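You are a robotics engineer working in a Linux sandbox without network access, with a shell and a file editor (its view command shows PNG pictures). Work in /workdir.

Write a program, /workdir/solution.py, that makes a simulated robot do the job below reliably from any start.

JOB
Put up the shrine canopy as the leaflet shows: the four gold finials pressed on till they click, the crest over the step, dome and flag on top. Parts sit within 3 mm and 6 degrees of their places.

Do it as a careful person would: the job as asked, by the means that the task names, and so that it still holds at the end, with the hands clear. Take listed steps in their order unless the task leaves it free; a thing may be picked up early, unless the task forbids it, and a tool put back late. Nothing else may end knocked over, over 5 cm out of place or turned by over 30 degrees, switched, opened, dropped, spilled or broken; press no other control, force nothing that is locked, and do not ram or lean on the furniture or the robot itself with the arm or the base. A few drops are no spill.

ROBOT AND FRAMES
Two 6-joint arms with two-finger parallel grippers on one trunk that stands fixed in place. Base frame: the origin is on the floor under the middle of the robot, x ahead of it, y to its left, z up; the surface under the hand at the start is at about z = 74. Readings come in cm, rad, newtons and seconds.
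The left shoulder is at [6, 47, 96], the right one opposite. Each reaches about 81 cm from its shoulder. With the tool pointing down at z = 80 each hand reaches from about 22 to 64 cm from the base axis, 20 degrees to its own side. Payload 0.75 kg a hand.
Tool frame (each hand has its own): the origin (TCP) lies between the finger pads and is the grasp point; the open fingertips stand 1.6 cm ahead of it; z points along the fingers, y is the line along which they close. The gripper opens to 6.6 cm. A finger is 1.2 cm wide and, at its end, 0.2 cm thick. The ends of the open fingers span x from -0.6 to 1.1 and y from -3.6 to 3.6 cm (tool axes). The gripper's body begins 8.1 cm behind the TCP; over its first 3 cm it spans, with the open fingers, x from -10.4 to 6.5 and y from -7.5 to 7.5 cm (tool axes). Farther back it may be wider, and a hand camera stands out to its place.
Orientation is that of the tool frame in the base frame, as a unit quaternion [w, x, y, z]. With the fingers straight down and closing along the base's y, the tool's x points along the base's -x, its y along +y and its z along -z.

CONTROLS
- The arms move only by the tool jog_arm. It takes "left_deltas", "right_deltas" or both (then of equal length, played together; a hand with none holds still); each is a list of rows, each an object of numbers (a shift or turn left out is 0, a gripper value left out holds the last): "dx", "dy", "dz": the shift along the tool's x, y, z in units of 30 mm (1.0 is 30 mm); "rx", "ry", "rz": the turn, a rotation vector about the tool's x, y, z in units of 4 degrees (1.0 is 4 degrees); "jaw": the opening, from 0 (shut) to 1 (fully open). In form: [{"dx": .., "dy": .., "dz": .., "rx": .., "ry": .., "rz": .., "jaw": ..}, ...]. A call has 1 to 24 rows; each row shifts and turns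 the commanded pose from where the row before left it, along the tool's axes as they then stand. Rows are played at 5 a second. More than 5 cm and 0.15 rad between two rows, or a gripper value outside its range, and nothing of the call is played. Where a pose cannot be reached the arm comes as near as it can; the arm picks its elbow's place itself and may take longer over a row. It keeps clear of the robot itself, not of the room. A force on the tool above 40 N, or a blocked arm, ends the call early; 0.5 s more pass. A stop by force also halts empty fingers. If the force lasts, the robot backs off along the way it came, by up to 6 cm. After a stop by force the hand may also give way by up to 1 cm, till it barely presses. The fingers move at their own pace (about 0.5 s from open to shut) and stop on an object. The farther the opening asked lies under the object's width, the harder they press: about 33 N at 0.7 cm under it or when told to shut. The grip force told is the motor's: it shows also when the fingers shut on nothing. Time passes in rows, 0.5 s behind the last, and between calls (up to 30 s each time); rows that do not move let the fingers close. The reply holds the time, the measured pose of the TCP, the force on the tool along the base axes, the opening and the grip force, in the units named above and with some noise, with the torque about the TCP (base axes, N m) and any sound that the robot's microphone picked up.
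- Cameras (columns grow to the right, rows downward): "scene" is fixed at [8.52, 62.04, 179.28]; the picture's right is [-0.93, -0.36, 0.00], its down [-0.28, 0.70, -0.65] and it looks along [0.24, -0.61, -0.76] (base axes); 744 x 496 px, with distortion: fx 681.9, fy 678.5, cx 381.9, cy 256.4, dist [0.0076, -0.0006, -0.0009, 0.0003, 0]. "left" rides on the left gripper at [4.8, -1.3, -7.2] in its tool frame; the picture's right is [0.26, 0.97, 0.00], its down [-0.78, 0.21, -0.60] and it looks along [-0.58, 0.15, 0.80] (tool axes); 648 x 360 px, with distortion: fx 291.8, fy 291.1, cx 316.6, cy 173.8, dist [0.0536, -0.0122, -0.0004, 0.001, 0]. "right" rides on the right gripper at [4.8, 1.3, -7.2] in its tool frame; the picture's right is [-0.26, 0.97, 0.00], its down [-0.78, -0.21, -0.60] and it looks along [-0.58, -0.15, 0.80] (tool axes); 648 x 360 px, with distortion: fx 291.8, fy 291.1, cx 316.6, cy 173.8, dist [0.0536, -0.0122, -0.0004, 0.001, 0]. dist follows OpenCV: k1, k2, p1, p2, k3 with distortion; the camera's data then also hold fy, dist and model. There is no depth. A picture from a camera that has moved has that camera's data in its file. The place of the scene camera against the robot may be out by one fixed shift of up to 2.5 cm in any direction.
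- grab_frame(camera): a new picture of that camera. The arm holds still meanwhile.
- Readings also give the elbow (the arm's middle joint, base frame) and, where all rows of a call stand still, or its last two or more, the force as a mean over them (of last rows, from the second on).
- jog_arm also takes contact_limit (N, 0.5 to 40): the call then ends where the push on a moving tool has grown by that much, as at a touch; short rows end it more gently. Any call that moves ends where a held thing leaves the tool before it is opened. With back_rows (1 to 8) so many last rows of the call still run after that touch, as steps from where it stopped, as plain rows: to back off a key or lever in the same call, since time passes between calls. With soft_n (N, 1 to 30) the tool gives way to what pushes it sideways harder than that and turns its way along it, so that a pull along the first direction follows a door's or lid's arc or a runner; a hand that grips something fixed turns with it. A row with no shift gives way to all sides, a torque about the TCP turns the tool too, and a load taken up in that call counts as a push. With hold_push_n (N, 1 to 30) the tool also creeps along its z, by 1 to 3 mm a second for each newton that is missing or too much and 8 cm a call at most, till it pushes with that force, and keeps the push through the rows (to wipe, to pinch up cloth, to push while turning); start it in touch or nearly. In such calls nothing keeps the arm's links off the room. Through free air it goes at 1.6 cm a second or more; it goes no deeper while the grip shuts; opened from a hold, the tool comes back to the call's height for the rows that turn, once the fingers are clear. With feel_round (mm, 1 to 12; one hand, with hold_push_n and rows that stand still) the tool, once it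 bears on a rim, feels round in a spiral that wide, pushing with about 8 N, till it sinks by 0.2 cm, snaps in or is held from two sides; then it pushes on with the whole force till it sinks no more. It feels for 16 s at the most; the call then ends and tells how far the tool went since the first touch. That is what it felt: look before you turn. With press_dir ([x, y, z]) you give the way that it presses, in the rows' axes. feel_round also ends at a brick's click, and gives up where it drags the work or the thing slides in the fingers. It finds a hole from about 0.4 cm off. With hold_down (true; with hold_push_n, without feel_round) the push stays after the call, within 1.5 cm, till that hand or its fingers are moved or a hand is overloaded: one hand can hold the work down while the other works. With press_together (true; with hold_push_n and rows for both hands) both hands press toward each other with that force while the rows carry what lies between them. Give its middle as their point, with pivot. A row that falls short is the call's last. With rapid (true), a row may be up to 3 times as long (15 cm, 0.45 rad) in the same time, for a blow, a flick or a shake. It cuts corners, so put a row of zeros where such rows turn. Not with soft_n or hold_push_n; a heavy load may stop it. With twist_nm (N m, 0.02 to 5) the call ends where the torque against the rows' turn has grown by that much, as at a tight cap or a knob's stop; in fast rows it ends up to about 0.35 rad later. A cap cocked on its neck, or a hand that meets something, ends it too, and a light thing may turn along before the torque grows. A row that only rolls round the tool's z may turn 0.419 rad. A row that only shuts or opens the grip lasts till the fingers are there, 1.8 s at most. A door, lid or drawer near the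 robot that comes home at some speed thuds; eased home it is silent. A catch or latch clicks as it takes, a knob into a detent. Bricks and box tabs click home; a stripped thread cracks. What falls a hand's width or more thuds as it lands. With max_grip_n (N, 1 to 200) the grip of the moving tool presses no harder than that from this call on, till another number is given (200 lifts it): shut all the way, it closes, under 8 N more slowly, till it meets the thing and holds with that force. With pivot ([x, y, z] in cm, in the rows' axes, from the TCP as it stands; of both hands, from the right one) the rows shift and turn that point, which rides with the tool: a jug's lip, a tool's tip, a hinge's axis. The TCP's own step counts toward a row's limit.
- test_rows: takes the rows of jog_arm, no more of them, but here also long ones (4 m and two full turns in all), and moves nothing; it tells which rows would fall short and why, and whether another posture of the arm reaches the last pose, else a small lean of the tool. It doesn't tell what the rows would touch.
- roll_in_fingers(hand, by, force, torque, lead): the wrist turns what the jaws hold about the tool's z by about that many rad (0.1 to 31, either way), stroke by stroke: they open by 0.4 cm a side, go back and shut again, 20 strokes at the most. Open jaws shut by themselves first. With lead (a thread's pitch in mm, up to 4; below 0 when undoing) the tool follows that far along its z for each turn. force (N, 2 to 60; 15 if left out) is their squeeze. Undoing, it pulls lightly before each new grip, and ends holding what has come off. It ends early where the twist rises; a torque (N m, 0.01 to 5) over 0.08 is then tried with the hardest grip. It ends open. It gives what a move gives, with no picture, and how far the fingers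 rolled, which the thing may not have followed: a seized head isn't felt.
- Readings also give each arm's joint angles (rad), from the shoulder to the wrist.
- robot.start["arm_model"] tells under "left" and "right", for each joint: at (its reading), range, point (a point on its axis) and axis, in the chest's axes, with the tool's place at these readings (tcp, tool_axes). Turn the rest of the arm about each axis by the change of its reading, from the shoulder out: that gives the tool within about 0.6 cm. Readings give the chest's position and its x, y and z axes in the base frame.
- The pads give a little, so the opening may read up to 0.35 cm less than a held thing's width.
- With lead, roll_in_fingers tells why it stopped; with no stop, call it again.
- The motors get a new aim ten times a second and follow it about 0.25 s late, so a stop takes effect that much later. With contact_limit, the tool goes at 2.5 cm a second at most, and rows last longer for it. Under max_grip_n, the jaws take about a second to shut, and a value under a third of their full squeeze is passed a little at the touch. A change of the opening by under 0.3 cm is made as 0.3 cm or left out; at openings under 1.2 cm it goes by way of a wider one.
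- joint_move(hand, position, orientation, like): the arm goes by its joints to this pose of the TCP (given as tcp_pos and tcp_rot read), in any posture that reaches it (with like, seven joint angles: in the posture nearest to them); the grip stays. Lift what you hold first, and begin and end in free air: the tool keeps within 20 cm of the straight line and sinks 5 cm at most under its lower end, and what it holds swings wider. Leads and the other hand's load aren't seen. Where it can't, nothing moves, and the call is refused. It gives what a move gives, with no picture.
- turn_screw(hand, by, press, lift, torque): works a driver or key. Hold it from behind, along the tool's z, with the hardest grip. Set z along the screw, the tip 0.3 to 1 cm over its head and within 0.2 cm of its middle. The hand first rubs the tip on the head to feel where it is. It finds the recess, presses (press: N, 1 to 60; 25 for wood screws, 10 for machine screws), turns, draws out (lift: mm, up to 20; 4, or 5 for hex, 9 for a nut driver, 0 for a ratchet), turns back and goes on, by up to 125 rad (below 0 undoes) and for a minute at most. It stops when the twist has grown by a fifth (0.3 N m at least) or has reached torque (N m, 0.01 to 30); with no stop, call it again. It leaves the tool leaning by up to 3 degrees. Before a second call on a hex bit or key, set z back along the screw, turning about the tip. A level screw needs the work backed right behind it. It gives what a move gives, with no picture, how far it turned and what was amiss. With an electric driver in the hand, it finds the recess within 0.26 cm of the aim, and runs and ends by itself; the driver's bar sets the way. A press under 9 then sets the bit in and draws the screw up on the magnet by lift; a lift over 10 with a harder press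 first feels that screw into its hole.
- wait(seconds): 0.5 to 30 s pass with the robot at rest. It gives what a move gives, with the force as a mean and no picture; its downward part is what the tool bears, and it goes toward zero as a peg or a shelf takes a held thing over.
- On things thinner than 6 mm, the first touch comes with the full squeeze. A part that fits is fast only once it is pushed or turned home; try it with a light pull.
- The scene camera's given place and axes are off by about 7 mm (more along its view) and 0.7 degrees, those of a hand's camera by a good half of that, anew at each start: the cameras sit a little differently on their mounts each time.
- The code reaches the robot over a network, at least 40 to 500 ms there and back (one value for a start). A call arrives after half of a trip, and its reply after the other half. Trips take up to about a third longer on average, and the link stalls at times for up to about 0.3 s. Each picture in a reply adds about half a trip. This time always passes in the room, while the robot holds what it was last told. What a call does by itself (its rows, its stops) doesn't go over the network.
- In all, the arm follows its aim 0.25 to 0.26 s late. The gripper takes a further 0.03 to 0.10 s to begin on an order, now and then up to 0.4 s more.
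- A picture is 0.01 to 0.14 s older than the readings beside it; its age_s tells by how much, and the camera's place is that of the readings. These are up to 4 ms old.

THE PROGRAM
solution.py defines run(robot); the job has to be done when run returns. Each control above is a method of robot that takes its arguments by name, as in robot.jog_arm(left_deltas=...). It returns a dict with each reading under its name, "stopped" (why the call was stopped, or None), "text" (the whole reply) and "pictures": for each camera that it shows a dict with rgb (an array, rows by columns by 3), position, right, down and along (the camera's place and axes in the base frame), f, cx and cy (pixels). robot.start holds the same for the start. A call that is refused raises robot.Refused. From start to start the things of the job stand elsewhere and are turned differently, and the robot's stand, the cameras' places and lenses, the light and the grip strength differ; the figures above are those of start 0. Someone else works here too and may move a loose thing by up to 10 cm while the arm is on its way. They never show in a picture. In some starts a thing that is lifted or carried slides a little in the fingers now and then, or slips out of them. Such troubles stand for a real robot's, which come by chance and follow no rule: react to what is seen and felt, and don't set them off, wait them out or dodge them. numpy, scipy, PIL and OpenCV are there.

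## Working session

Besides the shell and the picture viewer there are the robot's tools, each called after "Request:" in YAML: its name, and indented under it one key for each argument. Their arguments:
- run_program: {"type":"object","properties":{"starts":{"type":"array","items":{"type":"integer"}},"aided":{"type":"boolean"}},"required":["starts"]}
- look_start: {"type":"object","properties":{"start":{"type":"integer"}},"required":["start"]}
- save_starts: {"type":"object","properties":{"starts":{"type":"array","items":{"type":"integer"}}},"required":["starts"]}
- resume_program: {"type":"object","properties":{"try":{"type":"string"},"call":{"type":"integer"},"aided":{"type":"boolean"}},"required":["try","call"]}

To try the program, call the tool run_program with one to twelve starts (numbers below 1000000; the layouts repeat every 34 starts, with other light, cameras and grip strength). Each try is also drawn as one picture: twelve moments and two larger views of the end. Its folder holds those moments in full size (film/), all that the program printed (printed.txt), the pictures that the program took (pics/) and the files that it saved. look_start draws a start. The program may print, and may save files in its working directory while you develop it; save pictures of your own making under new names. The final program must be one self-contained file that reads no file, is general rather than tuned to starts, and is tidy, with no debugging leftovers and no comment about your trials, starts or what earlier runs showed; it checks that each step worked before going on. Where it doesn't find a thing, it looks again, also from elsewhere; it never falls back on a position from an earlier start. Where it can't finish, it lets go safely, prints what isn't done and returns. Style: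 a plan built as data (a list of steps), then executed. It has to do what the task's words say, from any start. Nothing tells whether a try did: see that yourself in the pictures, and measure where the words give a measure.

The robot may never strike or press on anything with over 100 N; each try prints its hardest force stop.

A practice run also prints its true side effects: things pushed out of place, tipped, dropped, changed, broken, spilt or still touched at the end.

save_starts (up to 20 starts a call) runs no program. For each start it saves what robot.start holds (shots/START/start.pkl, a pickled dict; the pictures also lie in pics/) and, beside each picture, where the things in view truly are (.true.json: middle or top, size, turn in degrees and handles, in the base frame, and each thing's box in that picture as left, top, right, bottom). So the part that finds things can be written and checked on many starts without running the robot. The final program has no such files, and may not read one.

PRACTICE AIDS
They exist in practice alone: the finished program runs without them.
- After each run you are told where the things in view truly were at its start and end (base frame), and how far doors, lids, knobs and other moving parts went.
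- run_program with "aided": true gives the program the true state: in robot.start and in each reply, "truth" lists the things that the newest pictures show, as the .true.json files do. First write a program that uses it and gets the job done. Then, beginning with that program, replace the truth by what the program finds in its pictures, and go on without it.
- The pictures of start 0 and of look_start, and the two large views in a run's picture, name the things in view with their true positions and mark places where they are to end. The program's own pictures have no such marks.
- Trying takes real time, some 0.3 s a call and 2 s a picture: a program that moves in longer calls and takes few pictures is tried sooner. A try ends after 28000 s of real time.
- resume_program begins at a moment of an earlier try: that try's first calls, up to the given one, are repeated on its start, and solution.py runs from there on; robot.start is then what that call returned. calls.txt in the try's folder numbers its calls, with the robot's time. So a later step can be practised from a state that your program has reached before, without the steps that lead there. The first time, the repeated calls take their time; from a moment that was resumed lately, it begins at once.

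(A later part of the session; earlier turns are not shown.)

```bash
cd /workdir && cat src/50_room.py src/60_rig.py
```

```text
# ---------------------------------------------------------------- free room and paths

def fill(piece, radius, across, deep, layers):
    """Balls along the faces of a four-sided piece, in layers given as shares of its height."""
    balls = []
    for share in layers:
        low, _, high, _ = piece.lower + share * (piece.upper - piece.lower)
        size = min(radius, 0.55 * (high - low)[:2].min() + 0.05)
        inset = np.minimum(0.85 * size, (high - low) / 2)
        balls += [[*(low + inset + (high - low - 2 * inset) * (x, y, 0)), size]
                  for x, y in product(np.linspace(0, 1, across), np.linspace(0, 1, deep))]
    return np.array(balls)


FINGER_BALLS = np.vstack([fill(FINGER[0], 1.4, 3, 1, (0.03, 0.14, 0.27, 0.44, 0.65, 0.9)),
                          fill(FINGER[1], 1.4, 3, 1, (0.45,))])
PALM_BALLS = np.vstack([fill(piece, *grid) for piece, grid in zip(PALM.pieces, (
    (0.7, 4, 7, (0.24, 0.76)), (1.5, 3, 2, (0.25, 0.75)), (2.5, 2, 2, (0.1, 0.35, 0.6, 0.85)), (1.4, 2, 2, (0.5,))))])
ARM_BALLS = np.array([(0, 0, -z, 3.4) for z in range(2, 32, 5)], float)
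# With the elbow straighter than this, the joints' friction reads as a large force on the tool.
STRETCHED = 0.8


def carried(balls, pose):
    centres = apply(pose, balls[:, :3])
    return np.concatenate([centres, np.broadcast_to(balls[:, 3:], centres.shape[:-1] + (1,))], -1)


def hand_balls(gaps):
    """Balls that fill the palm, and the fingers at one or more openings."""
    finger = np.vstack([FINGER_BALLS + (0, gap / 2, 0, 0) for gap in np.atleast_1d(gaps)])
    return np.vstack([finger, finger * (1, -1, 1, 1), PALM_BALLS])


def shape_balls(shape):
    cells = np.round(shape.points / max(1.0, shape.radius / 6)).astype(int)
    points = shape.points[np.unique(cells, axis=0, return_index=True)[1]]
    return np.c_[points, np.full(len(points), 0.3)]


def spare_turn(joints):
    return np.minimum(joints - JOINT_LOW, JOINT_HIGH - joints).min(-1)


def solve(hand, tools, near=None):
    """Joint angles for tool poses, and how awkward they are or how far from a posture (infinite if out of reach)."""
    options, costs = [], []
    for flip in (False, True):
        joints, reach = inverse(hand, tools, flip)
        spare = spare_turn(joints)
        if near is None:
            within = (reach > 0.9) & (spare > 0.07)
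            roll, nod, spin = np.moveaxis(joints[..., 3:], -1, 0)
            cost = (0.25 * roll ** 2 + 6 * np.maximum(0, 0.5 - np.abs(nod)) + 0.05 * spin ** 2
                    + 0.05 * np.maximum(0, 7 - reach) ** 2 + 5 * np.maximum(0, 0.25 - spare))
        else:
            within, cost = (reach > 0.2) & (spare > 0), np.abs(joints - near).sum(-1)
        options.append(joints)
        costs.append(np.where(within, cost, np.inf))
    return np.where((costs[0] <= costs[1])[..., None], *options), np.minimum(*costs)


def strain(hand, tools):
    """The risk that tool poses turn out to be beyond the arm's reach or a joint's range."""
    reach, spare = inverse(hand, tools)[1], spare_turn(solve(hand, tools)[0])
    return 2.5 * np.maximum(0, 2.5 - reach) + 40 * np.maximum(0, 0.17 - spare)


class Room:
    """The free room for one arm, with what it holds, among the table and some shapes."""

    def __init__(self, hand, placed, gaps, load=()):
        self.hand, self.scene = hand, Scene(placed, hulls=True)
        self.balls = np.vstack([hand_balls(gaps)] + [carried(shape_balls(shape), pose) for shape, pose in load])

    def at(self, joints, limit=2.5):
        frames = links(self.hand, joints)
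        balls = np.concatenate([carried(self.balls, frames[-1]), carried(ARM_BALLS, frames[3])], -2)
        return np.minimum(self.scene.room(balls, limit), (balls[..., 2] - balls[..., 3]).min(-1) - TABLE + 0.25)

    def passes(self, start, goal, margin, ends):
        """Whether the joint-linear move keeps a margin; it may be less close to tight ends."""
        count = int(np.abs(goal - start) @ (45, 45, 35, 15, 22, 10) / 1.6) + 2
        joints = start + np.linspace(0, 1, count)[:, None] * (goal - start)
        need = np.full(count, margin)
        for end, room in ends:
            need = np.minimum(need, room - 0.15 + 0.15 * np.abs(joints - end) @ (15, 15, 12, 5, 7, 3))
        coarse_then_fine = [part for part in (slice(2, None, 5), slice(None)) if len(joints[part])]
        return all((self.at(joints[part]) >= need[part]).all() for part in coarse_then_fine)

    def path(self, start, goal):
        """Postures, up to the goal, between which joint-linear moves are free."""
        ends = list(zip((start, goal), self.at(np.array([start, goal]))))
        lifts = shift([(0, 0, 5), (0, 0, 10), (0, 0, 16)])
        around = shift([step for step in product((-5, 0, 5), (-5, 0, 5), (1.5, 6)) if any(step[:2])])
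        nearby = []
        for end, room in ends:
            tool = forward(self.hand, end)
            inward = shift(unit(SHOULDER[self.hand] - tool[:3, 3]) * (7, 7, 0))
            tools = [lifts @ tool, lifts @ inward @ tool, lifts @ tool @ shift(0, 0, -7)]
            if room < 2:
                tools.append(around @ tool)
            joints, apart = solve(self.hand, np.concatenate(tools), end)
            nearby.append(joints[apart < 2.5])
        middle = start + RNG.uniform(0, 1, (40, 1)) * (goal - start)
        middle += RNG.normal((0, -0.4, -0.1, 0, 0, 0), (0.3, 0.3, 0.3, 0.3, 0.4, 0.5), (40, 6))
        vias = np.clip(np.vstack(nearby + [middle]), JOINT_LOW + 0.05, JOINT_HIGH - 0.05)
        vias = vias[vias[:, 2] > min(STRETCHED, start[2], goal[2]) - 0.02]
        nodes = np.vstack([start, goal, vias[self.at(vias) > 1.0]])
        for margin in (1.8, 0.8):
            lengths = np.abs(nodes[:, None] - nodes) @ (3, 3, 2, 1, 1, 0.5) + 0.5
            free = set()
            for _ in range(150):
                graph = np.where(np.isfinite(lengths), lengths, 0)
                distance, before = dijkstra(graph, indices=1, return_predecessors=True)
                if np.isinf(distance[0]):
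                    break
                route = [0]
                while route[-1] != 1:
                    route.append(before[route[-1]])
                for a, b in zip(route, route[1:]):
                    if (a, b) not in free and not self.passes(nodes[a], nodes[b], margin, ends):
                        lengths[a, b] = lengths[b, a] = np.inf
                        break
                    free.add((a, b))
                else:
                    return nodes[route[1:]]
        raise NoWay(f"no free way for the {self.hand} arm")


# ---------------------------------------------------------------- moving the arms

DOWN = np.diag([-1.0, 1.0, -1.0, 1.0])
HOME = {hand: inverse(hand, shift(SHOULDER[hand] + (20, 0, 12)) @ DOWN)[0] for hand in HANDS}
ARM_BASE = Shape(box(-16, 9, -11, 11, -24, -13, ROBOT, "blank") + box(-6, 6, -6, 6, -13, 6, ROBOT, "blank"))
TRUNK = Shape(box(0, 16.5, -47, 47, TABLE, 89.5, ROBOT, "blank"))
BASES = [(ARM_BASE, shift(SHOULDER[hand])) for hand in HANDS] + [(TRUNK, np.eye(4))]
# The joint that carries each mass, the place of the mass in that joint's frame, and the mass in kg.
MASSES = ((1, 0.55 * UPPER_ARM, 0.8), (2, (0, 0, 12), 0.35), (3, (0, 0, -5), 0.45), (5, (0, 0, 8), 0.8))
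COMPLIANCE = np.array([3.6, 3.8, 2.2, 10, 7, 20]) / 1000  # rad per N m
FULL_GAP = 6.6
BENT = 1.15  # An elbow that is bent farther than this is well clear of locking.


def friction_band(hand, joints):
    """Middle and half width of the band, beyond its aim, in which each joint comes to rest."""
    frames, torque = links(hand, joints), np.zeros(6)
    for link, centre, mass in MASSES:
        point = apply(frames[link], [centre])[0]
        for k in range(link + 1):
            torque[k] += np.cross(point - frames[k][:3, 3], (0, 0, -0.0981 * mass)) @ frames[k][:3, JOINT_AXES[k]]
    torque *= MIRROR[hand]
    middle = np.array([0, 2.5, 0, 0, 0, 0]) + torque * (0, 2.9, 1.5, 10, 9, 0)
    half = np.array([2.1, 8.6, 6.0, 2.5, 3.5, 2.0]) + np.abs(torque) * (0, 1.5, 0, 0, 0, 0)
    return middle / 1000, half / 1000


def wind_up(hand, joints, push):
    """How far the aim has to lie beyond each joint for the tool to push straight down with a force."""
    force = -push * forward(hand, joints)[2, :3]
    return COMPLIANCE * (force @ jacobian(hand, joints)[:3]) / 100


def rows_between(start, goal):
    """Rows for jog_arm, none of them longer than one of its units."""
    units = np.repeat([3.0, 4 * DEG], 3)
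    count = int(norm(to_twist(inv(start) @ goal) / units)) + 1
    poses = [between(start, goal, k / count) for k in range(count + 1)]
    return [dict(zip(("dx", "dy", "dz", "rx", "ry", "rz"), (to_twist(inv(a) @ b) / units).tolist()))
            for a, b in zip(poses, poses[1:])]


class Rig:
    """The robot's controls, in terms of true poses in the model."""

    def __init__(self, robot):
        self.robot, self.world = robot, World(robot.start)
        self.aim, self.reply = dict(self.world.joints), robot.start
        self.backdrop, self.snaps = shift(52, 0, TABLE), 0
        self.view, self.sights, self.vouched = None, [], None

    def call(self, control, **arguments):
        try:
            reply = getattr(self.robot, control)(**arguments)
        except self.robot.Refused as refusal:
            raise NoWay(f"{control} was refused: {refusal}") from None
        self.world.read(reply)
        self.reply = reply
        heard = str(reply.get("heard"))
        self.snaps += heard.count("snap") - heard.count("pop")  # A finial snaps home, and pops if it springs again.
        if reply["stopped"] or "out of reach" in reply["text"]:
            self.aim = dict(self.world.joints)
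            raise Trouble(reply["stopped"] or "an arm fell short of its aim")

    def posture(self, hand):
        return self.world.joints[hand] + self.world.errors[hand][0]

    def held(self, hand):
        return next((thing for thing in self.world.things if thing.parent == hand), None)

    def obstacles(self, without):
        """All that is in the way but the arms and some things."""
        world = self.world
        return (world.placed([t for t in world.things if t not in without]) + BASES + [(BACKDROP, self.backdrop)]
                + world.ghosts() + [(UNKNOWN, np.eye(4))] * world.blind())

    def room(self, hand, more=(), gap=None):
        world, back = self.world, inv(self.world.tool(hand))
        load = [(shape, back @ pose) for shape, pose in world.placed(world.family(hand))]
        placed = self.obstacles(world.family(hand)) + world.robot_shapes(OTHER[hand]) + list(more)
        return Room(hand, placed, gap or world.gap[hand], load)

    def aims(self, hand, postures):
        """Aims that lead through true postures, each after one that takes up the joints' slack."""
        aims, before, aim = [], self.world.joints[hand], self.aim[hand]
        for joints in np.asarray(postures) - self.world.errors[hand][0]:
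            middle, half = friction_band(hand, joints)
            way = np.clip((joints - before) / 0.004, -1, 1)
            lead = way * half - middle + (1 - np.abs(way)) * np.clip(aim - before + middle, -half, half)
            aims.append((before + lead, joints + lead))
            before, aim = joints, joints + lead
        return aims

    def swing(self, hand, aim):
        """Move by the joints, in halves if that is refused.

        Such a move can take a detour that locks an elbow which is nearly straight, so there the same way is jogged.
        """
        start, tool = self.aim[hand], forward(hand, aim)
        widest = np.abs(aim - start).max()
        if min(start[2], aim[2]) > BENT or start[4] * aim[4] < 0.02:
            with suppress(NoWay):
                self.call("joint_move", hand=hand, position=tool[:3, 3].tolist(), like=np.insert(aim, 2, 0).tolist(),
                          orientation=np.roll(Rotation.from_matrix(tool[:3, :3]).as_quat(), 1).tolist())
                self.aim[hand] = aim
                return
            if widest > 0.2:
                self.swing(hand, (start + aim) / 2)
                self.swing(hand, aim)
                return
        self.play(hand, np.linspace(start, aim, int(widest / 0.12) + 2)[1:], 0)

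    def travel(self, hand, goal):
        """Go to a posture on a free path."""
        for posture in self.room(hand).path(self.posture(hand), goal):
            start = self.posture(hand)
            tools = forward(hand, np.array([start, (start + posture) / 2, posture]))[:, :3, 3]
            bulge = tools[1] - (tools[0] + tools[2]) / 2
            parts = 1 + int(max(norm(bulge) / 9, -bulge[2] / 2.5))
            for part in range(1, parts + 1):
                self.swing(hand, self.aims(hand, [start + (posture - start) * part / parts])[0][1])
        self.rest()

    def park(self, hand):
        if np.abs(self.posture(hand) - HOME[hand]).max() > 0.15:
            self.travel(hand, HOME[hand])

    def rest(self):
        self.call("wait", seconds=0.5)

    def play(self, hand, aims, pause=1):
        """Jog through aims, and let the arm come to rest."""
        tools = forward(hand, np.array([self.aim[hand], *aims]))
        rows = [row for a, b in zip(tools, tools[1:]) for row in rows_between(a, b)] + [{}] * pause
        for first in range(0, len(rows), 24):
            self.call("jog_arm", **{f"{hand}_deltas": rows[first:first + 24]})
        self.aim[hand] = aims[-1]

    def relax(self, hand):
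        """Take all push off the tool, and leave it where it is."""
        joints = self.world.joints[hand]
        self.play(hand, [joints - friction_band(hand, joints)[0]])

    def glide(self, hand, goal, step=1.0, pivot=(0, 0, 0), push=0):
        """Take the tool straight to a pose nearby, and push down there; a turn is about a point in its frame."""
        now, lever = self.world.tool(hand), shift(pivot)
        twist = to_twist(inv(now @ lever) @ goal @ lever)
        count = int(max(norm(twist[:3]), norm(twist[3:]) * 20) / step) + 1
        model = inv(now) @ forward(hand, self.posture(hand))
        postures = [self.posture(hand)]
        for share in np.arange(1, count + 1) / count:
            joints, apart = solve(hand, now @ lever @ from_twist(share * twist) @ inv(lever) @ model, postures[-1])
            if apart > 1.2:
                raise Trouble(f"the {hand} arm cannot follow a straight line there")
            postures.append(joints)
        pairs = self.aims(hand, postures[1:])
        forces = np.linspace(0, push, 1 + (push + 2) // 3)[1:]
        ramp = [pairs[-1][1] + wind_up(hand, postures[-1], force) for force in forces]
        self.play(hand, [pairs[0][0]] + [aim for _, aim in pairs] + ramp, 4 if push else 1)

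    def push_on(self, hand):
        return self.reply[f"{hand}_contact_force"][2]

    def press(self, hand, goal, pushes):
        """Push down at a pose, harder each time, until a snap is heard; tell whether one was."""
        before = self.snaps
        with suppress(Trouble):
            for push in pushes:
                self.glide(hand, goal, push=push)
                if self.snaps > before or self.push_on(hand) > 29 or self.world.tool(hand)[2, 3] < goal[2, 3] - 0.6:
                    break
        self.relax(hand)
        return self.snaps > before

    def nudge(self, hand, step):
        """Shift the aim without turning it, which disturbs the arm least."""
        count = int(norm(step) / 0.4) + 1
        tools = shift(np.outer(np.arange(1, count + 1) / count, step)) @ forward(hand, self.aim[hand])
        aims, apart = solve(hand, tools, self.aim[hand])
        if apart.max() > 1.2:
            raise Trouble(f"the {hand} arm cannot reach on")
        self.play(hand, aims)

    def jaws(self, hand, gap):
        """Open or shut the fingers; after a stop on the way they are told again."""
        rows = {f"{hand}_deltas": [{"jaw": float(np.clip(gap / FULL_GAP, 0, 1))}, {}]}
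        try:
            self.call("jog_arm", **rows)
        except Trouble:
            self.call("jog_arm", **rows)

    def look(self, *hands):
        """Take pictures and fit the model to them."""
        world, self.sights = self.world, []
        for hand in hands:
            self.view = View(hand, world.lens[hand], self.robot.grab_frame(camera=hand)["pictures"][hand]["rgb"])
            seen = world.update(self.view)
            for part in filter(None, map(self.held, HANDS)):
                seen.update(follow_in_grip(world, self.view, part, *world.tally(seen, part)))
            self.sights.append(seen)

    def shows(self, thing, enough=0.45):
        """Whether the fullest view of the last look bears out the thing's pose; None if it doesn't tell."""
        matched, expected = max((self.world.tally(seen, thing) for seen in self.sights), key=lambda tally: tally[1])
        if expected < 14 or 0.3 <= matched / expected <= enough:
            return None
        return bool(matched > enough * expected)

    def insist(self, *things):
        """Raise if the last look speaks against a thing, unless other views have just vouched for it."""
        for thing in things:
            if thing is not self.vouched and self.shows(thing) is False:
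                raise Astray(thing)
```

```bash
cd /workdir && cat src/65_scout.py src/90_job.py
```

```text
# ---------------------------------------------------------------- looking round

def grazing(sights, normal):
    """The cost of seeing a face with this normal, if there is one, at a flat angle."""
    return 0 if normal is None else 40 * np.maximum(0, 0.6 - np.abs(unit(sights) @ normal))


class Scout(Rig):
    """Brings the cameras to where they are needed, and finds what is lost."""

    def __init__(self, robot):
        super().__init__(robot)
        self.visited, self.surveyed = {hand: [self.posture(hand)] for hand in HANDS}, False

    def clear_view(self, hand):
        """Open empty fingers, if there is room for that, so that they hide less from their camera."""
        narrow = self.world.gap[hand] < FULL_GAP - 1 and not self.held(hand)
        if narrow and self.room(hand, gap=FULL_GAP).at(self.posture(hand)) > 1.2:
            self.jaws(hand, FULL_GAP)

    def viewpoints(self, hand, target, distances, normal, work=()):
        """Postures that show a point on a face from different sides, and how awkward each is.

        They leave room for the other arm to bring its tool to the poses in work.
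        """
        self.clear_view(hand)
        mount = self.world.mount(hand)
        turns = np.array([turn(2, way * DEG) @ turn(1, -tilt * DEG) @ DOWN @ turn(2, roll * DEG) for way, tilt, roll
                          in product(range(0, 360, 20), range(0, 106, 15), (-90, -45, 0, 45, 90, 160, 200))])
        foci = apply(mount, [(0, -0.15 * distance, distance) for distance in distances])
        tools = np.concatenate([shift(target) @ turns @ shift(-focus) for focus in foci])
        sight = (tools @ mount)[:, :3, 3] - target
        joints, cost = solve(hand, tools)
        cost += 0.15 * np.abs(joints - self.posture(hand)).sum(1) + 5 * (joints[:, 2] < STRETCHED + 0.1)
        cost += grazing(sight, normal)
        order = np.argsort(cost)[:min(400, np.isfinite(cost).sum())]
        if len(order):
            other = [shape for joints in solve(OTHER[hand], np.reshape(work, (-1, 4, 4)))[0]
                     for shape in arm_shapes(links(OTHER[hand], joints), FULL_GAP)]
            order = order[self.room(hand, other).at(joints[order]) > 2.4]
        cells = np.c_[heading(sight) // 0.7, unit(sight)[:, 2] // 0.3, norm(sight, axis=1) // 7][order]
        best = order[np.sort(np.unique(cells, axis=0, return_index=True)[1])]
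        return joints[best], cost[best]

    def go_to_best(self, hand, postures, costs):
        for k in np.argsort(costs)[:3]:
            with suppress(NoWay):
                if norm(postures[k] - self.posture(hand)) > 0.01:
                    self.travel(hand, postures[k])
                return

    def watch(self, hand, thing, other, point=(0, 0, 0), stay=0.0, work=()):
        """Bring a camera to where it tells most about a point of a thing against another frame."""
        world = self.world
        target = apply(world.pose(thing), [(np.array(point) + thing.shape.middle) / 2])[0]
        normal = world.pose(thing)[:3, 1] if thing.name in PLATES else None
        postures, costs = self.viewpoints(hand, target, (16, 23, 32, 45), normal, work)
        postures = np.vstack([self.posture(hand), postures[:24]])
        costs = np.r_[grazing(world.camera(hand)[:3, 3] - target, normal), costs[:24] + 1]
        costs += np.where(norm(postures - postures[0], axis=1) < 0.3, stay, 0)
        kept = world.snapshot()
        world.loosen(thing, spread(0.2, 0.2, 2, 2))
        weights = (1, 1, 0.5, 3, 3, 0 if thing.name in TURNED else 4)
        doubts = [norm(world.foresee(hand, joints, thing, other, point) * weights) for joints in postures]
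        world.restore(kept)
        self.go_to_best(hand, postures, np.log(doubts) + 0.06 * costs)

    def scan(self, hand, target, distance):
        """Look down on a point from a posture unlike the former ones, and seek there what is lost."""
        world = self.world
        self.park(OTHER[hand])
        postures, costs = self.viewpoints(hand, np.asarray(target), (distance, 1.25 * distance), (0, 0, 1))
        novelty = norm(postures[:, None] - self.visited[hand], axis=2).min(1)
        self.go_to_best(hand, postures, 0.5 * costs - np.minimum(novelty, 1.2))
        self.visited[hand].append(self.posture(hand))
        self.look(hand)
        for thing in world.things:
            if not world.calibrated and thing.name in ("dome", "flag") and self.shows(thing) is False:
                world.put(thing, NOWHERE, None, SEATED)
            if thing.parent is None and thing.lost and (thing.name in BOARDS or not world.blind()):
                locate(world, self.view, thing)

    def nearest_hand(self, point):
        free = [hand for hand in HANDS if not self.held(hand)]
        return min(free, key=lambda hand: norm(SHOULDER[hand][:2] - point[:2]))

    def relocate(self, thing):
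        """Take another pose for a thing if that suits the last picture clearly better; tell whether one did."""
        world, seen = self.world, {}
        before, tally = world.snapshot(), world.tally(self.sights[-1], thing)
        if thing.parent is None and thing.name not in BOARDS:
            world.lose(thing)
            seen = locate(world, self.view, thing, max(20, 1.2 * worth_of(*tally) + 12))
            if not seen:
                world.restore(before)
        elif thing.name in PLAY and thing.parent not in HANDS:
            poses, sigma = PLAY[thing.name]
            seen = try_poses(world, self.view, thing, thing.pose @ poses, sigma, clearly_better(*tally))
        self.sights[-1].update(seen)
        return bool(seen)

    def confirm(self, thing):
        """Look at a thing from other sides; tell whether it is where the model has it."""
        hand, votes = self.nearest_hand(self.world.pose(thing)[:, 3]), []
        enough = 0.55 if thing.parent is None else 0.45
        self.park(OTHER[hand])
        while len(votes) < 4 and votes.count(True) < 2 and votes.count(False) < 2:
            self.watch(hand, thing, hand, stay=np.inf)
            self.look(hand)
            votes = [None] * (len(votes) + 1) if self.relocate(thing) else votes + [self.shows(thing, enough)]
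        votes[-1] = self.shows(thing, enough)
        return votes.count(True) >= max(1, votes.count(False))

    def find(self, thing):
        """Make sure of a thing; if need be search the table for it, first where it was last."""
        world, misses = self.world, 0
        last = thing.last_seen if thing.lost else world.pose(thing)
        while thing.lost or not self.confirm(thing):
            if not thing.lost:
                world.lose(thing)
            thing.last_seen = last
            middle = 46 if world.blind() else world.trays_x()
            targets = [(middle + x, y, TABLE) for x in (-12, 10) for y in (-20, -45, 5, -65, 30)]
            if last is not None:
                targets = [last[:3, 3]] * 3 + sorted(targets, key=lambda target: norm(target - last[:3, 3]))
            if misses >= 2 * len(targets):
                raise Trouble(f"the {thing.name} is nowhere to be seen")
            target, misses = targets[misses % len(targets)], misses + 1
            self.scan(self.nearest_hand(target), target, 30)

    def survey(self):
        """Find all things; the views from many postures also tell the errors of the arms."""
        world = self.world
        if self.surveyed:
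            return
        for hand in HANDS:
            self.park(hand)
        for hand, y in (("left", 25), ("left", 0), ("right", -20), ("right", -45)):
            self.scan(hand, (46, y, TABLE), 42)
        for name in BOARDS:
            if world.named(name).lost:
                self.find(world.named(name))
        self.backdrop = shift(world.trays_x() + 17, 0, TABLE)
        for hand, tray in zip(HANDS[::-1], BOARDS[1::-1]):
            for name in (tray, "plinth") * 3:
                self.scan(hand, world.named(name).pose[:3, 3] - np.r_[RNG.uniform((0, -5), (12, 5)), 0], 28)
                self.relocate(world.named(name))
                if self.shows(world.named(name)) is False:
                    self.find(world.named(name))
        world.calibrated = True
        for name in ("flag", "dome"):
            self.find(world.named(name))
            self.backdrop[0, 3] = max(self.backdrop[0, 3], world.named(name).pose[0, 3] + 8)
        roof = world.named("roof")  # It helps to tell how its tray is turned, but lies loose on it.
        world.put(roof, world.pose(roof), None, ON_TABLE)
        self.surveyed = True


# ---------------------------------------------------------------- the job

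ASKEW = 3.5 * DEG  # A flag that is turned farther than this from its place is put right.


class Builder(Handler):
    """The steps of the job. A step that is done already does nothing, so the plan can be begun anew."""

    drawn, tray_home = False, None

    def clear_hands(self):
        """Note what has slipped away, and take the hands out of tight spots, an empty one first."""
        for hand in HANDS:
            if self.held(hand) and self.world.gap[hand] < EMPTY:
                self.world.lose(self.held(hand))
        for hand in sorted(HANDS, key=lambda hand: bool(self.held(hand))):
            self.get_clear(hand)

    def recover(self, trouble):
        """Get the hands clear, and bring the model back in line with the table."""
        world = self.world
        self.clear_hands()
        doubted = self.vouched = trouble.thing if isinstance(trouble, Astray) else None
        if doubted and doubted.parent in HANDS:
            if not self.confirm(doubted):
                self.lay_aside(doubted.parent)
        elif doubted and not doubted.lost:
            if doubted.parent is not None:
                world.loosen(doubted, SHAKEN)
            for thing in dict.fromkeys((doubted.root, doubted)):
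                self.find(thing)
        for thing in world.things:
            if self.surveyed and thing.lost and thing.parent is None:
                self.find(thing)

    def lay_aside(self, hand, routes=None):
        """Set a part down where neither the plinth nor the shrine will be; the screen goes back into its tray."""
        world, part = self.world, self.held(hand)
        if part.name == "screen":
            self.seat(part, Place(world.named("parts tray"), SCREEN_SLOT, SYMMETRY["screen"]), np.eye(4))
        elif world.named("roof").seat is not None:
            self.set_down(hand, routes, [])
        else:
            self.set_down(hand, routes, [world.named("plinth").pose] if self.drawn else self.plinth_way())

    def free_hands(self):
        for hand in filter(self.held, HANDS):
            self.lay_aside(hand)

    def seating_turn(self, hand, part, place):
        """The turn of the held part under which this hand can seat it best, and the cost."""
        costs = access(hand, part.name, place.needed(self.world, part), place.turns @ inv(part.pose),
                       np.full(len(place.turns), self.width[hand] + 0.1), self.obstacles([part]))
        return place.turns[costs.argmin()], costs.min()

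    def take(self, parts, routes):
        """Pick up one of some like parts for a route or, if none allows that, in any way."""
        for _ in range(5):
            self.free_hands()
            cost, hand, part, *grasp = self.choose(parts, routes)
            if np.isinf(cost) or len(self.failed[hand]) > 1:
                cost, hand, part, *grasp = self.choose(parts, dict.fromkeys(HANDS, grasps_of(part.name).costs))
            if np.isfinite(cost):
                with suppress(NoWay):
                    return self.pick(hand, part, *grasp)
            elif part.parent is None:
                self.find(part)
                self.pull_nearer(part)
        raise NoWay(f"no hand can take the {part.name}")

    def fetch(self, parts, place):
        """Get one of some like parts into a hand that can seat it; returns it and its turn."""
        routes, passes = self.routes(parts[0], place), 0
        for _ in range(10):
            part = next((part for part in parts if part.parent in HANDS), None)
            if part is None:
                on_base, on_table = ([part for part in parts if part.parent is on] for on in (place.base, None))
                self.take(on_base or on_table or parts, routes)
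                continue
            hand = part.parent
            spin, cost = self.seating_turn(hand, part, place)
            cost += self.setbacks[hand]
            if cost > 12 and passes < 3 and self.hand_over(hand, part, routes, cost):
                passes += 1
            elif np.isfinite(cost):
                return part, spin
            else:
                self.setbacks[hand] += 3
                routes, passes = self.routes(part, place), 0
                self.lay_aside(hand, routes)
        raise NoWay(f"found no grasp in which the {parts[0].name} can be seated")

    def offset(self, part, place):
        """The twist from a place to a part, under the turn that fits best; both faces of a plate look alike."""
        turns = SYMMETRY["railing"] if part.name in PLATES else place.turns
        off = inv(self.world.pose(place.base) @ place.seat @ turns) @ self.world.pose(part)
        return to_twist(off[off[:, 0, 0].argmax()]) * (1, 1, 1, 1, 1, part.name not in TURNED)

    def sits(self, part, place):
        """Whether a part is in its place; a finial need not be pressed home for that, nor the flag turned right."""
        off = self.offset(part, place)
        if part.name == "finial":
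            return norm(off[:3] - (0, 0, CLICK)) < 0.45 and norm(off[3:]) < 10 * DEG
        if part.name == "flag":
            return norm(off[:3]) < 0.28 and lean_of(from_twist(off)) < 5 * DEG
        off[3] *= 0.6 if part.name == "screen" else 1
        return norm(off[:3]) < 0.28 and norm(off[3:]) < 5 * DEG

    def bring(self, parts, place):
        part, spin = self.fetch(parts, place)
        self.seat(part, place, spin)

    def seat(self, part, place, spin):
        """Seat a held part at a place, under a turn, and see that it sits there."""
        world = self.world
        hand, seat = part.parent, place.seat if part.name in TURNED else place.seat @ spin
        self.setbacks[hand] += 2
        seating, snaps = Seating(self, hand, part, place.base, place.seat @ spin), self.snaps
        seating.run()
        self.setbacks.clear()
        if part.name == "flag":
            seating.square_up()
        if part.name == "finial" and self.snaps == snaps:
            self.press(hand, seating.seated(), PUSHES)
        else:
            self.relax(hand)
        rise = 0.06 + abs(seating.still_to_go()) / 2 + CLICK * (part.name == "finial")
        loose = spread(0.08, rise, 2, 4 if part.name == "flag" else 1)
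        part.fast = self.snaps > snaps and part.name == "finial"
        world.put(part, seat, place.base, SEATED if part.fast else loose)
        self.let_go(hand)
        self.back_off(hand)
        self.look(hand, OTHER[hand])
        if not part.fast and (part.name in PLAY or not self.shows(part, 0.6) or not self.sits(part, place)):
            self.find(part)
        if not self.sits(part, place):
            raise Trouble(f"the {part.name} does not sit in its place")
        self.vouched = None

    def note_seated(self, part, place):
        world = self.world
        if part.parent is not place.base:
            pose = inv(world.pose(place.base)) @ world.pose(part)
            if part.name in TURNED:  # A round part is taken to face as its base does; the flag's seat goes by that.
                pose = pose @ turn(2, -heading(pose[:, 0]))
            world.put(part, pose, place.base, SEATED)
        part.seat = place.seat

    def see_seated(self, part, place):
        """Look at a part that was seated before; it has to sit in its place still."""
        self.find(part)
        if not self.sits(part, place):
            raise Trouble(f"the {part.name} has come off")
        self.note_seated(part, place)

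    def fit(self, name, base, seat):
        """Fill a seat of the shrine, unless a part sits in it already."""
        place = Place(self.world.named(base), seat, SYMMETRY[name])
        parts = [thing for thing in self.world.things if thing.name == name]
        while not any(part.seat is seat for part in parts):
            part = next((part for part in parts if part.parent not in HANDS and self.sits(part, place)), None)
            if part is None:
                self.bring([part for part in parts if part.seat is None and not part.fast], place)
            else:
                self.note_seated(part, place)

    def best_hand(self, part, tools, gaps, extra=0):
        """The hand, and which of some tool poses, to work on a part with the finger tips."""
        obstacles = self.obstacles([part])
        costs = {hand: access(hand, part.name, np.eye(4), tools, gaps, obstacles) + strain(hand, tools)
                 + extra + self.setbacks[hand] for hand in HANDS}
        hand = min(HANDS, key=lambda hand: costs[hand].min())
        if np.isinf(costs[hand].min()):
            raise NoWay(f"no hand can get at the {part.name}")
        self.setbacks[hand] += 2
        self.park(OTHER[hand])
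        return hand, costs[hand].argmin()

    def set_upright(self, screen, place):
        """Centre the top of the screen between the finger tips, without squeezing it."""
        tools = place.needed(self.world, screen) @ ASTRIDE
        hand, index = self.best_hand(screen, tools, np.full(len(tools), SWAY))
        self.reach_for(hand, place.base, place.seat @ ASTRIDE[index], SWAY)
        self.jaws(hand, 0.8 + 1.4 * abs(ASTRIDE[index, 1, 2]))
        self.jaws(hand, opening(SWAY))
        self.world.put(screen, place.seat, place.base, SEATED)
        self.back_off(hand)

    def check_screen(self, base, seat):
        """Before the roof goes on, see whether a pillar has tipped the screen in its slot, and put that right."""
        world, screen, roof = self.world, self.world.named("screen"), self.world.named("roof")
        place = Place(world.named(base), seat, SYMMETRY["screen"])
        if roof.parent is not None or roof.pose[2, 3] > TABLE + PILLAR_TOP:
            return
        with suppress(NoWay):
            for tries_left in (3, 2, 1, 0):
                world.put(screen, screen.pose, screen.parent, KNOCKED)
                self.find(screen)
                if not tries_left or not self.sits(screen, place) or abs(self.offset(screen, place)[3]) < 2.2 * DEG:
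                    break
                self.set_upright(screen, place)
        self.setbacks.clear()
        self.fit("screen", base, seat)

    def press_shoulder(self, part):
        """Press on a finial's shoulder with the finger tips."""
        tools = self.world.pose(part) @ ON_SHOULDER
        hand, index = self.best_hand(part, tools, np.full(len(tools), KNOB), 15 * lean_of(tools @ DOWN) ** 2)
        tool = ON_SHOULDER[index]
        self.reach_for(hand, part, shift(0, 0, 0.3) @ tool, KNOB)
        self.jaws(hand, KNOB)
        part.fast = self.press(hand, self.world.pose(part) @ tool, PUSHES)
        self.jaws(hand, opening(KNOB))
        self.back_off(hand)

    def seen_down(self, part, place, allowed):
        """Measure a finial's height afresh; tell whether it is no more than so much above its seat."""
        self.world.put(part, place.seat, place.base, spread(0.05, CLICK, 2, 1))
        part.fast = False
        self.see_seated(part, place)
        return self.offset(part, place)[2] < allowed

    def press_home(self, seat):
        """Press a finial that gave no snap again, until it gives one or is seen to be down."""
        part = next(thing for thing in self.world.things if thing.seat is seat)
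        place = Place(part.parent, seat, SYMMETRY[part.name])
        for allowed in (0.06, 0.1, 0.14, 0.18):
            if not part.fast:
                self.press_shoulder(part)
                self.world.put(part, seat, place.base, SEATED)
                part.fast = part.fast or self.seen_down(part, place, allowed)
        if not part.fast:
            raise Trouble("the finial does not snap home")
        part.seat = seat
        self.setbacks.clear()

    def check_finials(self):
        """Press again a finial that is seen to stand high and, after a pop, each in turn until the snap is back."""
        if self.snaps >= len(CORNERS) and self.world.named("dome").seat is not None:
            return
        for part in [thing for thing in self.world.things if thing.name == "finial"]:
            place = Place(part.parent, part.seat, SYMMETRY["finial"])
            part.fast = self.snaps >= len(CORNERS) and self.seen_down(part, place, CLICK / 2)
            self.press_home(place.seat)
        self.snaps = len(CORNERS)

    def point_flag(self, seat):
        """Turn the flag in its hole, by its collar, until the pennant points the right way."""
        world, flag, grasps = self.world, self.world.named("flag"), grasps_of("flag")
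        place, by_collar = Place(flag.parent, seat, SYMMETRY["flag"]), grasps.widths == COLLAR
        for _ in range(10):
            twist = self.offset(flag, place)[5]
            if abs(twist) < ASKEW:
                return
            tools, step = grasps.tools[by_collar], turn(2, np.clip(-twist, -0.5, 0.5))
            hand, index = self.best_hand(flag, world.pose(flag) @ tools, grasps.widths[by_collar],
                                         grasps.costs[by_collar])
            self.lay_hold(hand, flag, tools[index], COLLAR)
            hold = inv(world.pose(flag)) @ world.tool(hand)
            self.glide(hand, world.pose(flag) @ step @ hold, 0.4, inv(hold)[:3, 3])
            self.let_go(hand)
            world.put(flag, flag.pose @ step, place.base, spread(0.05, 0.05, 2, 4))
            self.back_off(hand)
            self.forget_failures()
            self.setbacks.clear()
            self.see_seated(flag, place)
        raise Trouble("the flag does not turn")

    def plinth_way(self):
        """Poses of the plinth from where it is to where both arms reach it well, clear of the trays."""
        world, plinth = self.world, self.world.named("plinth")
        trays = Scene(world.placed(world.named(name) for name in BOARDS[:2]))
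        goals = shift(max(33.0, world.trays_x() - 11), np.arange(-45, 20), TABLE) @ turn(2, -90 * DEG)
        ways = np.array([[between(plinth.pose, goal, share) for share in np.linspace(0, 1, 8)] for goal in goals])
        room = trays.room(carried(shape_balls(plinth.shape), ways))
        tight = np.maximum(0, np.minimum(0.5, room[:, 0]) - room.min(1)) + np.maximum(0, 1.5 - room[:, -1])
        return ways[(np.abs(goals[:, 1, 3]) + 20 * tight).argmin()]

    def clear_way(self, name, height):
        """Move the dome or the flag if it is in the plinth's way or, after that, would end up behind the shrine."""
        world, thing = self.world, self.world.named(name)
        if any(other.seat is not None for other in world.things):
            return
        way = self.plinth_way()
        routes = self.routes(thing, Place(None, way[-1] @ shift(0, 0, height), SYMMETRY[name]))
        if thing.parent not in HANDS:
            swept = Scene([(SHAPES["plinth"], pose) for pose in way])
            if (self.route_cost(thing, world.pose(thing), routes, way) < 14 if self.drawn
                    else thing.parent or swept.room(carried(shape_balls(thing.shape), thing.pose)) > 2.5):
                return
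        if name == "dome" and thing.parent is None and self.stow_dome(thing):
            return
        if thing.parent not in HANDS:
            self.take([thing], dict.fromkeys(HANDS, grasps_of(name).costs))
        self.lay_aside(thing.parent, routes)

    def stow_dome(self, dome):
        """Put the dome into its hole in the roof's tray, if that is free and within reach; tell whether it was."""
        world, roof = self.world, self.world.named("roof")
        hole = Place(world.named("roof tray"), shift(*DOME_HOLE, TRAY_TOP), SYMMETRY["dome"])
        self.find(roof)
        room = Scene(world.placed([roof])).room(carried(shape_balls(dome.shape), hole.needed(world, dome)))
        if room < 0.3 or self.choose([dome], self.routes(dome, hole))[0] >= 14:
            return False
        self.bring([dome], hole)
        return True

    def draw_plinth(self):
        plinth = self.world.named("plinth")
        goal = self.plinth_way()[-1]
        for _ in range(5):
            if apart_by(plinth.pose, goal) < (4.5 if self.drawn else 1.8):
                self.drawn = True
                return
            self.free_hands()
            self.draw(plinth, goal, [t for t in self.world.family(plinth) if t.name in ("plinth", "railing", "screen")])
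        raise Trouble("the plinth does not come nearer")

    def draw_tray(self, goal):
        tray = self.world.named("parts tray")
        self.free_hands()
        self.draw(tray, goal, [thing for thing in self.world.family(tray) if thing.name == "railing"])

    def reach_screen(self, base, seat):
        """Draw the parts tray towards the left arm until that can take the screen."""
        world, tray, screen = self.world, self.world.named("parts tray"), self.world.named("screen")
        place = Place(world.named(base), seat, SYMMETRY["screen"])
        while screen.parent is tray and self.choose([screen], self.routes(screen, place))[0] > 12:
            self.tray_home = tray.pose if self.tray_home is None else self.tray_home
            if apart_by(tray.pose, self.tray_home) > 11:
                return
            self.draw_tray(shift(*3.4 * unit(SHOULDER["left"][:2] - world.pose(screen)[:2, 3]), 0) @ tray.pose)

    def return_tray(self):
        tray = self.world.named("parts tray")
        for _ in range(4):
            if self.tray_home is None or norm((tray.pose - self.tray_home)[:2, 3]) < 3.8:
                self.tray_home = None
                return
            self.draw_tray(between(self.tray_home, tray.pose, 2.5 / apart_by(tray.pose, self.tray_home)))
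        raise Trouble("the tray does not go back")

    def inspect(self):
        """Look the shrine over from both sides, and take the hands clear of it."""
        world, flag = self.world, self.world.named("flag")
        places = {part: Place(part.parent, part.seat, SYMMETRY[part.name]) for part in (world.named("crest"), flag)}
        for hand in HANDS:
            self.park(OTHER[hand])
            self.watch(hand, flag, hand, stay=np.inf)
            self.look(hand)
            if self.relocate(flag):
                raise Astray(flag)
            self.insist(*map(world.named, ("plinth", "roof", "crest", "dome", "flag")))
        for part, place in places.items():
            if not self.sits(part, place):
                part.seat = None
                raise Trouble(f"the {part.name} has shifted")
        if abs(self.offset(flag, places[flag])[5]) > ASKEW:
            raise Trouble("the flag has turned")
        if self.snaps < len(CORNERS):
            raise Trouble("a finial has sprung")
        for hand in HANDS:
            self.park(hand)

    def give_up(self):
        """Let go of all that is held, on the table if there is no better place, and take the hands clear."""
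        for attempt, hand in product(range(4), HANDS):
            with suppress(Trouble):
                self.clear_hands()
                if self.held(hand) and attempt:
                    self.set_down(hand, None, [])
                elif self.held(hand):
                    self.lay_aside(hand)
                self.park(hand)
```

```bash
cd /workdir && cat src/10_maths.py src/70_grasps.py
```

```text
# ---------------------------------------------------------------- poses and kinematics

def turn(axis, angle):
    """Pose(s) turned about a coordinate axis (0, 1, 2 for x, y, z)."""
    angle = np.asarray(angle, float)
    i, j = (axis + 1) % 3, (axis + 2) % 3
    pose = np.tile(np.eye(4), angle.shape + (1, 1))
    pose[..., i, i] = pose[..., j, j] = np.cos(angle)
    pose[..., j, i] = np.sin(angle)
    pose[..., i, j] = -np.sin(angle)
    return pose


def shift(x, y=None, z=None):
    """Pose(s) shifted by a vector, or by three coordinates."""
    vector = np.asarray(x, float) if y is None else np.stack(np.broadcast_arrays(x, y, z), -1)
    pose = np.tile(np.eye(4), vector.shape[:-1] + (1, 1))
    pose[..., :3, 3] = vector
    return pose


def from_twist(twist):
    pose = shift(twist[:3])
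    pose[:3, :3] = Rotation.from_rotvec(twist[3:]).as_matrix()
    return pose


def to_twist(pose):
    return np.r_[pose[:3, 3], Rotation.from_matrix(pose[:3, :3]).as_rotvec()]


def apply(pose, points):
    """Points (n, 3) moved by a pose, or by each of a stack of poses."""
    return np.asarray(points) @ pose[..., :3, :3].swapaxes(-1, -2) + pose[..., None, :3, 3]


def adjoint(pose):
    """Maps a twist in the pose's own frame to the same twist in the outer frame."""
    rot, out = pose[:3, :3], np.zeros((6, 6))
    out[:3, :3] = out[3:, 3:] = rot
    out[:3, 3:] = np.cross(pose[:3, 3], rot.T).T
    return out


def unit(vector):
    return vector / (norm(vector, axis=-1, keepdims=True) + 1e-12)


def wrap(angle):
    return (angle + np.pi) % (2 * np.pi) - np.pi


def heading(vector):
    return np.arctan2(vector[..., 1], vector[..., 0])


def lean_of(pose):
    return np.arccos(np.clip(pose[..., 2, 2], -1, 1))


def between(start, goal, share):
    """The pose a share of the way from one to another."""
    return start @ from_twist(share * to_twist(inv(start) @ goal))


def apart_by(start, goal):
    """How far the rim of a board moves between two poses."""
    twist = to_twist(inv(start) @ goal)
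    return norm(twist[:2]) + 10 * abs(twist[5])


SHOULDER = {"left": np.array([6.0, 47.0, 96.0]), "right": np.array([6.0, -47.0, 96.0])}
MIRROR = {"left": np.array([-1, 1, 1, -1, 1, -1]), "right": np.ones(6)}
JOINT_AXES = (2, 1, 1, 2, 1, 2)
UPPER_ARM, FOREARM, HAND_LENGTH = np.array([5.955, 0.0, 30.0]), 30.0, 19.974
JOINT_LOW = np.array([-3.05, -1.81, 0.2, -3.05, -1.83, -3.05])
JOINT_HIGH = np.array([3.05, 1.22, 3.1, 3.05, 2.19, 3.05])


def links(hand, joints):
    """Frames of the six joints, and last that of the tool, for joint angles (..., 6)."""
    joints = np.asarray(joints) * MIRROR[hand]
    steps = (SHOULDER[hand], (0, 0, 0), UPPER_ARM, (0, 0, FOREARM), (0, 0, 0), (0, 0, 0))
    frames, frame = [], np.eye(4)
    for k, (step, axis) in enumerate(zip(steps, JOINT_AXES)):
        frame = frame @ shift(step) @ turn(axis, joints[..., k])
        frames.append(frame)
    return frames + [frame @ shift(0, 0, HAND_LENGTH)]


def forward(hand, joints):
    return links(hand, joints)[-1]


def jacobian(hand, joints):
    """Twist of the tool, in its own frame, for each joint's turn."""
    frames = links(hand, joints)
    back = inv(frames[-1])
    columns = [adjoint(back @ frame)[:, 3 + axis] for frame, axis in zip(frames, JOINT_AXES)]
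    return np.array(columns).T * MIRROR[hand]


def inverse(hand, tool, flip=False):
    """Joint angles (elbow up) for tool poses, and the reach that is left to the wrist."""
    wrist = tool[..., :3, 3] - HAND_LENGTH * tool[..., :3, 2] - SHOULDER[hand]
    upper, crook = norm(UPPER_ARM), np.arctan2(UPPER_ARM[0], UPPER_ARM[2])
    span = norm(wrist, axis=-1)
    bend = np.arccos(np.clip((span ** 2 - upper ** 2 - FOREARM ** 2) / (2 * upper * FOREARM), -1, 1))
    waist = heading(wrist)
    pitch = (np.arctan2(norm(wrist[..., :2], axis=-1), wrist[..., 2]) - crook
             - np.arctan2(FOREARM * np.sin(bend), upper + FOREARM * np.cos(bend)))
    rest = turn(1, -pitch - bend - crook) @ turn(2, -waist) @ tool
    roll, nod = heading(rest[..., :3, 2]), lean_of(rest)
    spin = np.arctan2(rest[..., 2, 1], -rest[..., 2, 0])
    half = np.where(flip, np.pi, 0.0)
    joints = [waist, pitch, bend + crook, wrap(roll + half), np.where(flip, -nod, nod), wrap(spin + half)]
    return np.stack(joints, -1) * MIRROR[hand], upper + FOREARM - span


# ---------------------------------------------------------------- grasps

ROUND, FACES = range(0, 360, 15), (0, 180)
# Two widths leave little room for the fingers: the wall between a slot and the plinth's edge, and the flag's collar.
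WALL, COLLAR = 1.76, 1.3
# Point between the pads, its lead over the TCP, width, sides, leans from the part's axis, cost.
GRASP_FAMILIES = {
    "plinth": [((x, y, PLINTH_TOP - 0.35), 1.35, WALL, sides, range(0, 41, 10), 0)
               for x, y, sides in ((0, 7.12, FACES), (-8.62, 0, (90, 270)), (8.62, 0, (90, 270)))],
    "screen": [((0, 0, 8.3), 0, 0.6, FACES, range(0, 46, 15), 0)]
    + [family for side, sign in ((0, -1), (180, 1)) for family in (
        ((sign * 3.4, 0, 7.6), 0, 0.6, (side,), range(15, 91, 15), 0.3),
        ((sign * 4.9, 0, 7.6), 0.5, 0.6, (side,), range(45, 91, 15), 1.2),
        ((sign * 3.8, 0, 4.0), 0, 0.6, (side,), range(45, 121, 15), 0.6))],
    "railing": [((0, 0, 2.6), 0.3, 0.6, FACES, range(0, 61, 15), 0)]
    + [((x, 0, 3.25), 1.1, 0.6, FACES, (0, 8, 16), 1.0) for x in (-3, -1.5, 0, 1.5, 3)]
    + [((x, 0, 2.6), 0.3, 0.6, (side,), range(0, 106, 15), 0.6) for side, x in ((0, -2.8), (180, 2.8))],
    "crest": [((0, 0, 1.9), 0.4, 0.6, FACES, range(0, 61, 15), 0)]
    + [((x, 0, 1.2), 0.8, 0.6, (side,), range(30, 121, 15), 1.0) for side, x in ((0, -3.0), (180, 3.0))],
    "pillar": [((0, 0, 11.8), 0, 2.2, ROUND, range(0, 91, 15), 0.6),
               ((0, 0, 6.9), 0, 1.7, ROUND, range(45, 121, 15), 0),
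               ((0, 0, 0.6), 0.3, 2.2, ROUND, range(90, 151, 30), 1.5)],
    "roof": [((0, 0, 2.6), 0.9, 5.2, ROUND, (0, 12, 22, 32, 45), 0)],
    "finial": [((0, 0, 1.35), 0.7, 2.1, ROUND, range(0, 121, 15), 0)],
    "dome": [((0, 0, 4.75), 1.25, 1.8, ROUND, range(0, 31, 15), 0),
             ((0, 0, 1.6), 0.4, 5.4, ROUND, range(0, 166, 15), 6.0),
             ((0, 0, -0.65), 1.2, 1.6, ROUND, range(105, 181, 15), 0)],
    "flag": [((0, 0, 0.65), 1.15, COLLAR, ROUND, range(0, 136, 15), 0),
             ((0, 0, 4.4), 0.5, 0.5, FACES, range(0, 91, 15), 1.0),
             ((0, 0, 0.35), 1.4, COLLAR, ROUND, (45, 55, 65, 75), 0.8),
             ((0, 0, 0.65), 1.3, COLLAR, ROUND, (80, 90, 100), 0.8),
             ((0, 0, 0.95), 1.4, COLLAR, ROUND, (105, 115, 125, 135), 0.8)],
}
SYMMETRY = {name: turn(2, np.array(ROUND if name in TURNED else FACES if name == "railing" else (0,)) * DEG)
            for name in GRASP_FAMILIES}
# How deep each part goes into its seat.
DEPTH = {"plinth": 0, "screen": 1.4, "railing": 1.4, "pillar": 1.4, "roof": 2.0,
         "finial": 1.0, "crest": 1.0, "dome": 1.2, "flag": 1.4}
BACK_OFF, LIFT, HAND_OVER = 5.0, 3.0, 5.0


def opening(width):
    return min(FULL_GAP, width + {WALL: 0.5, COLLAR: 0.8}.get(width, 1.5))


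def leant(point, side, lean, roll, lead):
    """The tool's pose with a point so far ahead of its TCP, leant from the upright to a side and rolled (degrees)."""
    return shift(point) @ turn(2, side * DEG) @ turn(1, -lean * DEG) @ DOWN @ turn(2, roll * DEG) @ shift(0, 0, -lead)


@dataclass
class Grasps:
    """Poses of the tool in a part's frame; those of one kind differ by a symmetry of the part."""
    tools: np.ndarray
    widths: np.ndarray
    costs: np.ndarray
    kinds: np.ndarray

    def best_of_kind(self, costs):
        best = np.full(self.kinds.max() + 1, np.inf)
        np.minimum.at(best, self.kinds, costs)
        return best[self.kinds]


@cache
def grasps_of(name):
    found, kinds, part = [], {}, Scene([(SHAPES[name], np.eye(4))], hulls=True)
    for point, lead, width, sides, leans, cost in GRASP_FAMILIES[name]:
        for side, lean, roll in product(sides, leans, FACES):
            if lean == 0 and roll:
                continue
            tool = leant(point, side, lean, roll, lead)
            balls = carried(hand_balls(opening(width)), tool @ shift(0, 0, [0, -1.5, -3]))
            if width == WALL or part.room(balls).min() > 0.1:
                kind = (point[0] * (-1 if side else 1), point[2], lean, roll) if len(SYMMETRY[name]) > 1 else len(found)
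                found.append((tool, width, cost, kinds.setdefault(kind, len(kinds))))
    return Grasps(*map(np.array, zip(*found)))


# The finger tips on a finial's shoulder, either side of its knob.
KNOB = 1.5
ON_SHOULDER = np.array([leant((0, 0, 2.05), *angles, 1.6) for angles in product(ROUND, (0, 8, 16, 24, 32), FACES)])
# The finger tips either side of the screen's top, which can be so far from side to side.
SWAY = 2.6
ASTRIDE = np.array([shift(0, -0.1, 10.3) @ turn(0, tilt * DEG) @ leant((0, 0, 0), 0, lean, roll, 0.9)
                    for tilt, lean, roll in product((0, 10, 20, 30), range(45, -46, -15), FACES)])


def access(hand, name, pose, tools, widths, obstacles):
    """How awkward it is to take a part from a pose, or to leave it there, with each grasp."""
    at = pose @ tools
    joints, cost = solve(hand, at)
    back = solve(hand, at @ shift(0, 0, -BACK_OFF), joints)
    up = solve(hand, shift(0, 0, DEPTH[name] + LIFT) @ at, joints)
    for posture, apart in (back, up):
        cost += np.where((apart < 1.1) & (posture[:, 4] * joints[:, 4] > 0.03), 0, np.inf)
    cost += 1.2 * lean_of(at @ DOWN) ** 2
    for width in np.unique(widths):
        mine = np.nonzero((widths == width) & np.isfinite(cost))[0]
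        room = Room(hand, obstacles, (width, opening(width)))
        for postures, ample in ((joints, 1.0), (back[0], 1.5), (up[0], 1.2), ((joints + back[0]) / 2, 1.2)):
            if len(mine):
                lack = np.maximum(0, ample - room.at(postures[mine], 1.5))
                cost[mine] += np.where(lack < 1.12, 1.2 * lack ** 2 + 25 * np.maximum(0, lack - 0.9), np.inf)
                mine = mine[lack < 1.12]
    return cost


def leanings(part):
    """How a part may be leant as it is taken, and what that costs: a plate has play in its slot."""
    leans = (0, 4.5, -4.5) if part.name in ("screen", "railing") and part.parent is not None else (0,)
    return [(shift(0, 0, -0.7) @ turn(0, lean * DEG) @ shift(0, 0, 0.7), abs(lean) / 3) for lean in leans]


def clash(name, tool, width, least=0.5):
    """For each grasp, how much it is in the way of another hand that holds the part."""
    grasps, half = grasps_of(name), opening(width) / 2
    angle = np.arccos(np.clip(grasps.tools[:, :3, 2] @ tool[:3, 2], -1, 1))
    cost = np.where(angle > 50 * DEG, 0.5 * np.maximum(0, 2.2 - angle) ** 2, np.inf)
    hand = [(FINGERS[0], shift(0, half, 0)), (FINGERS[1], shift(0, -half, 0)), (PALM, np.eye(4)),
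            (FINGERS[0], shift(0, width / 2, 0)), (FINGERS[1], shift(0, -width / 2, 0))]
    scene = Scene([(shape, tool @ pose) for shape, pose in hand])
    for other in np.unique(grasps.widths):
        mine = np.nonzero((grasps.widths == other) & np.isfinite(cost))[0]
        if len(mine):
            balls = hand_balls((other, opening(other)))
            balls[:, 3] += np.clip(-0.1 * balls[:, 2], 0, 0.8)
            free = scene.room(carried(balls, grasps.tools[mine]))
            cost[mine] += np.where(free > least, np.maximum(0, 2.2 - free) ** 2, np.inf)
    return cost


@cache
def clash_of(name, index):
    grasps = grasps_of(name)
    return grasps.best_of_kind(clash(name, grasps.tools[index], grasps.widths[index], 0.8))


def with_hand_over(name, values):
    """What it costs to seat a part from each grasp if it may pass to the other hand once more."""
    grasps, better = grasps_of(name), dict(values)
    for hand in HANDS:
        theirs = values[OTHER[hand]]
        firsts = np.unique(grasps.kinds, return_index=True)[1]
        for index in firsts[theirs[firsts] < 2 * HAND_OVER + theirs.min()]:
            better[hand] = np.minimum(better[hand], theirs[index] + HAND_OVER + clash_of(name, index))
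    return better
```

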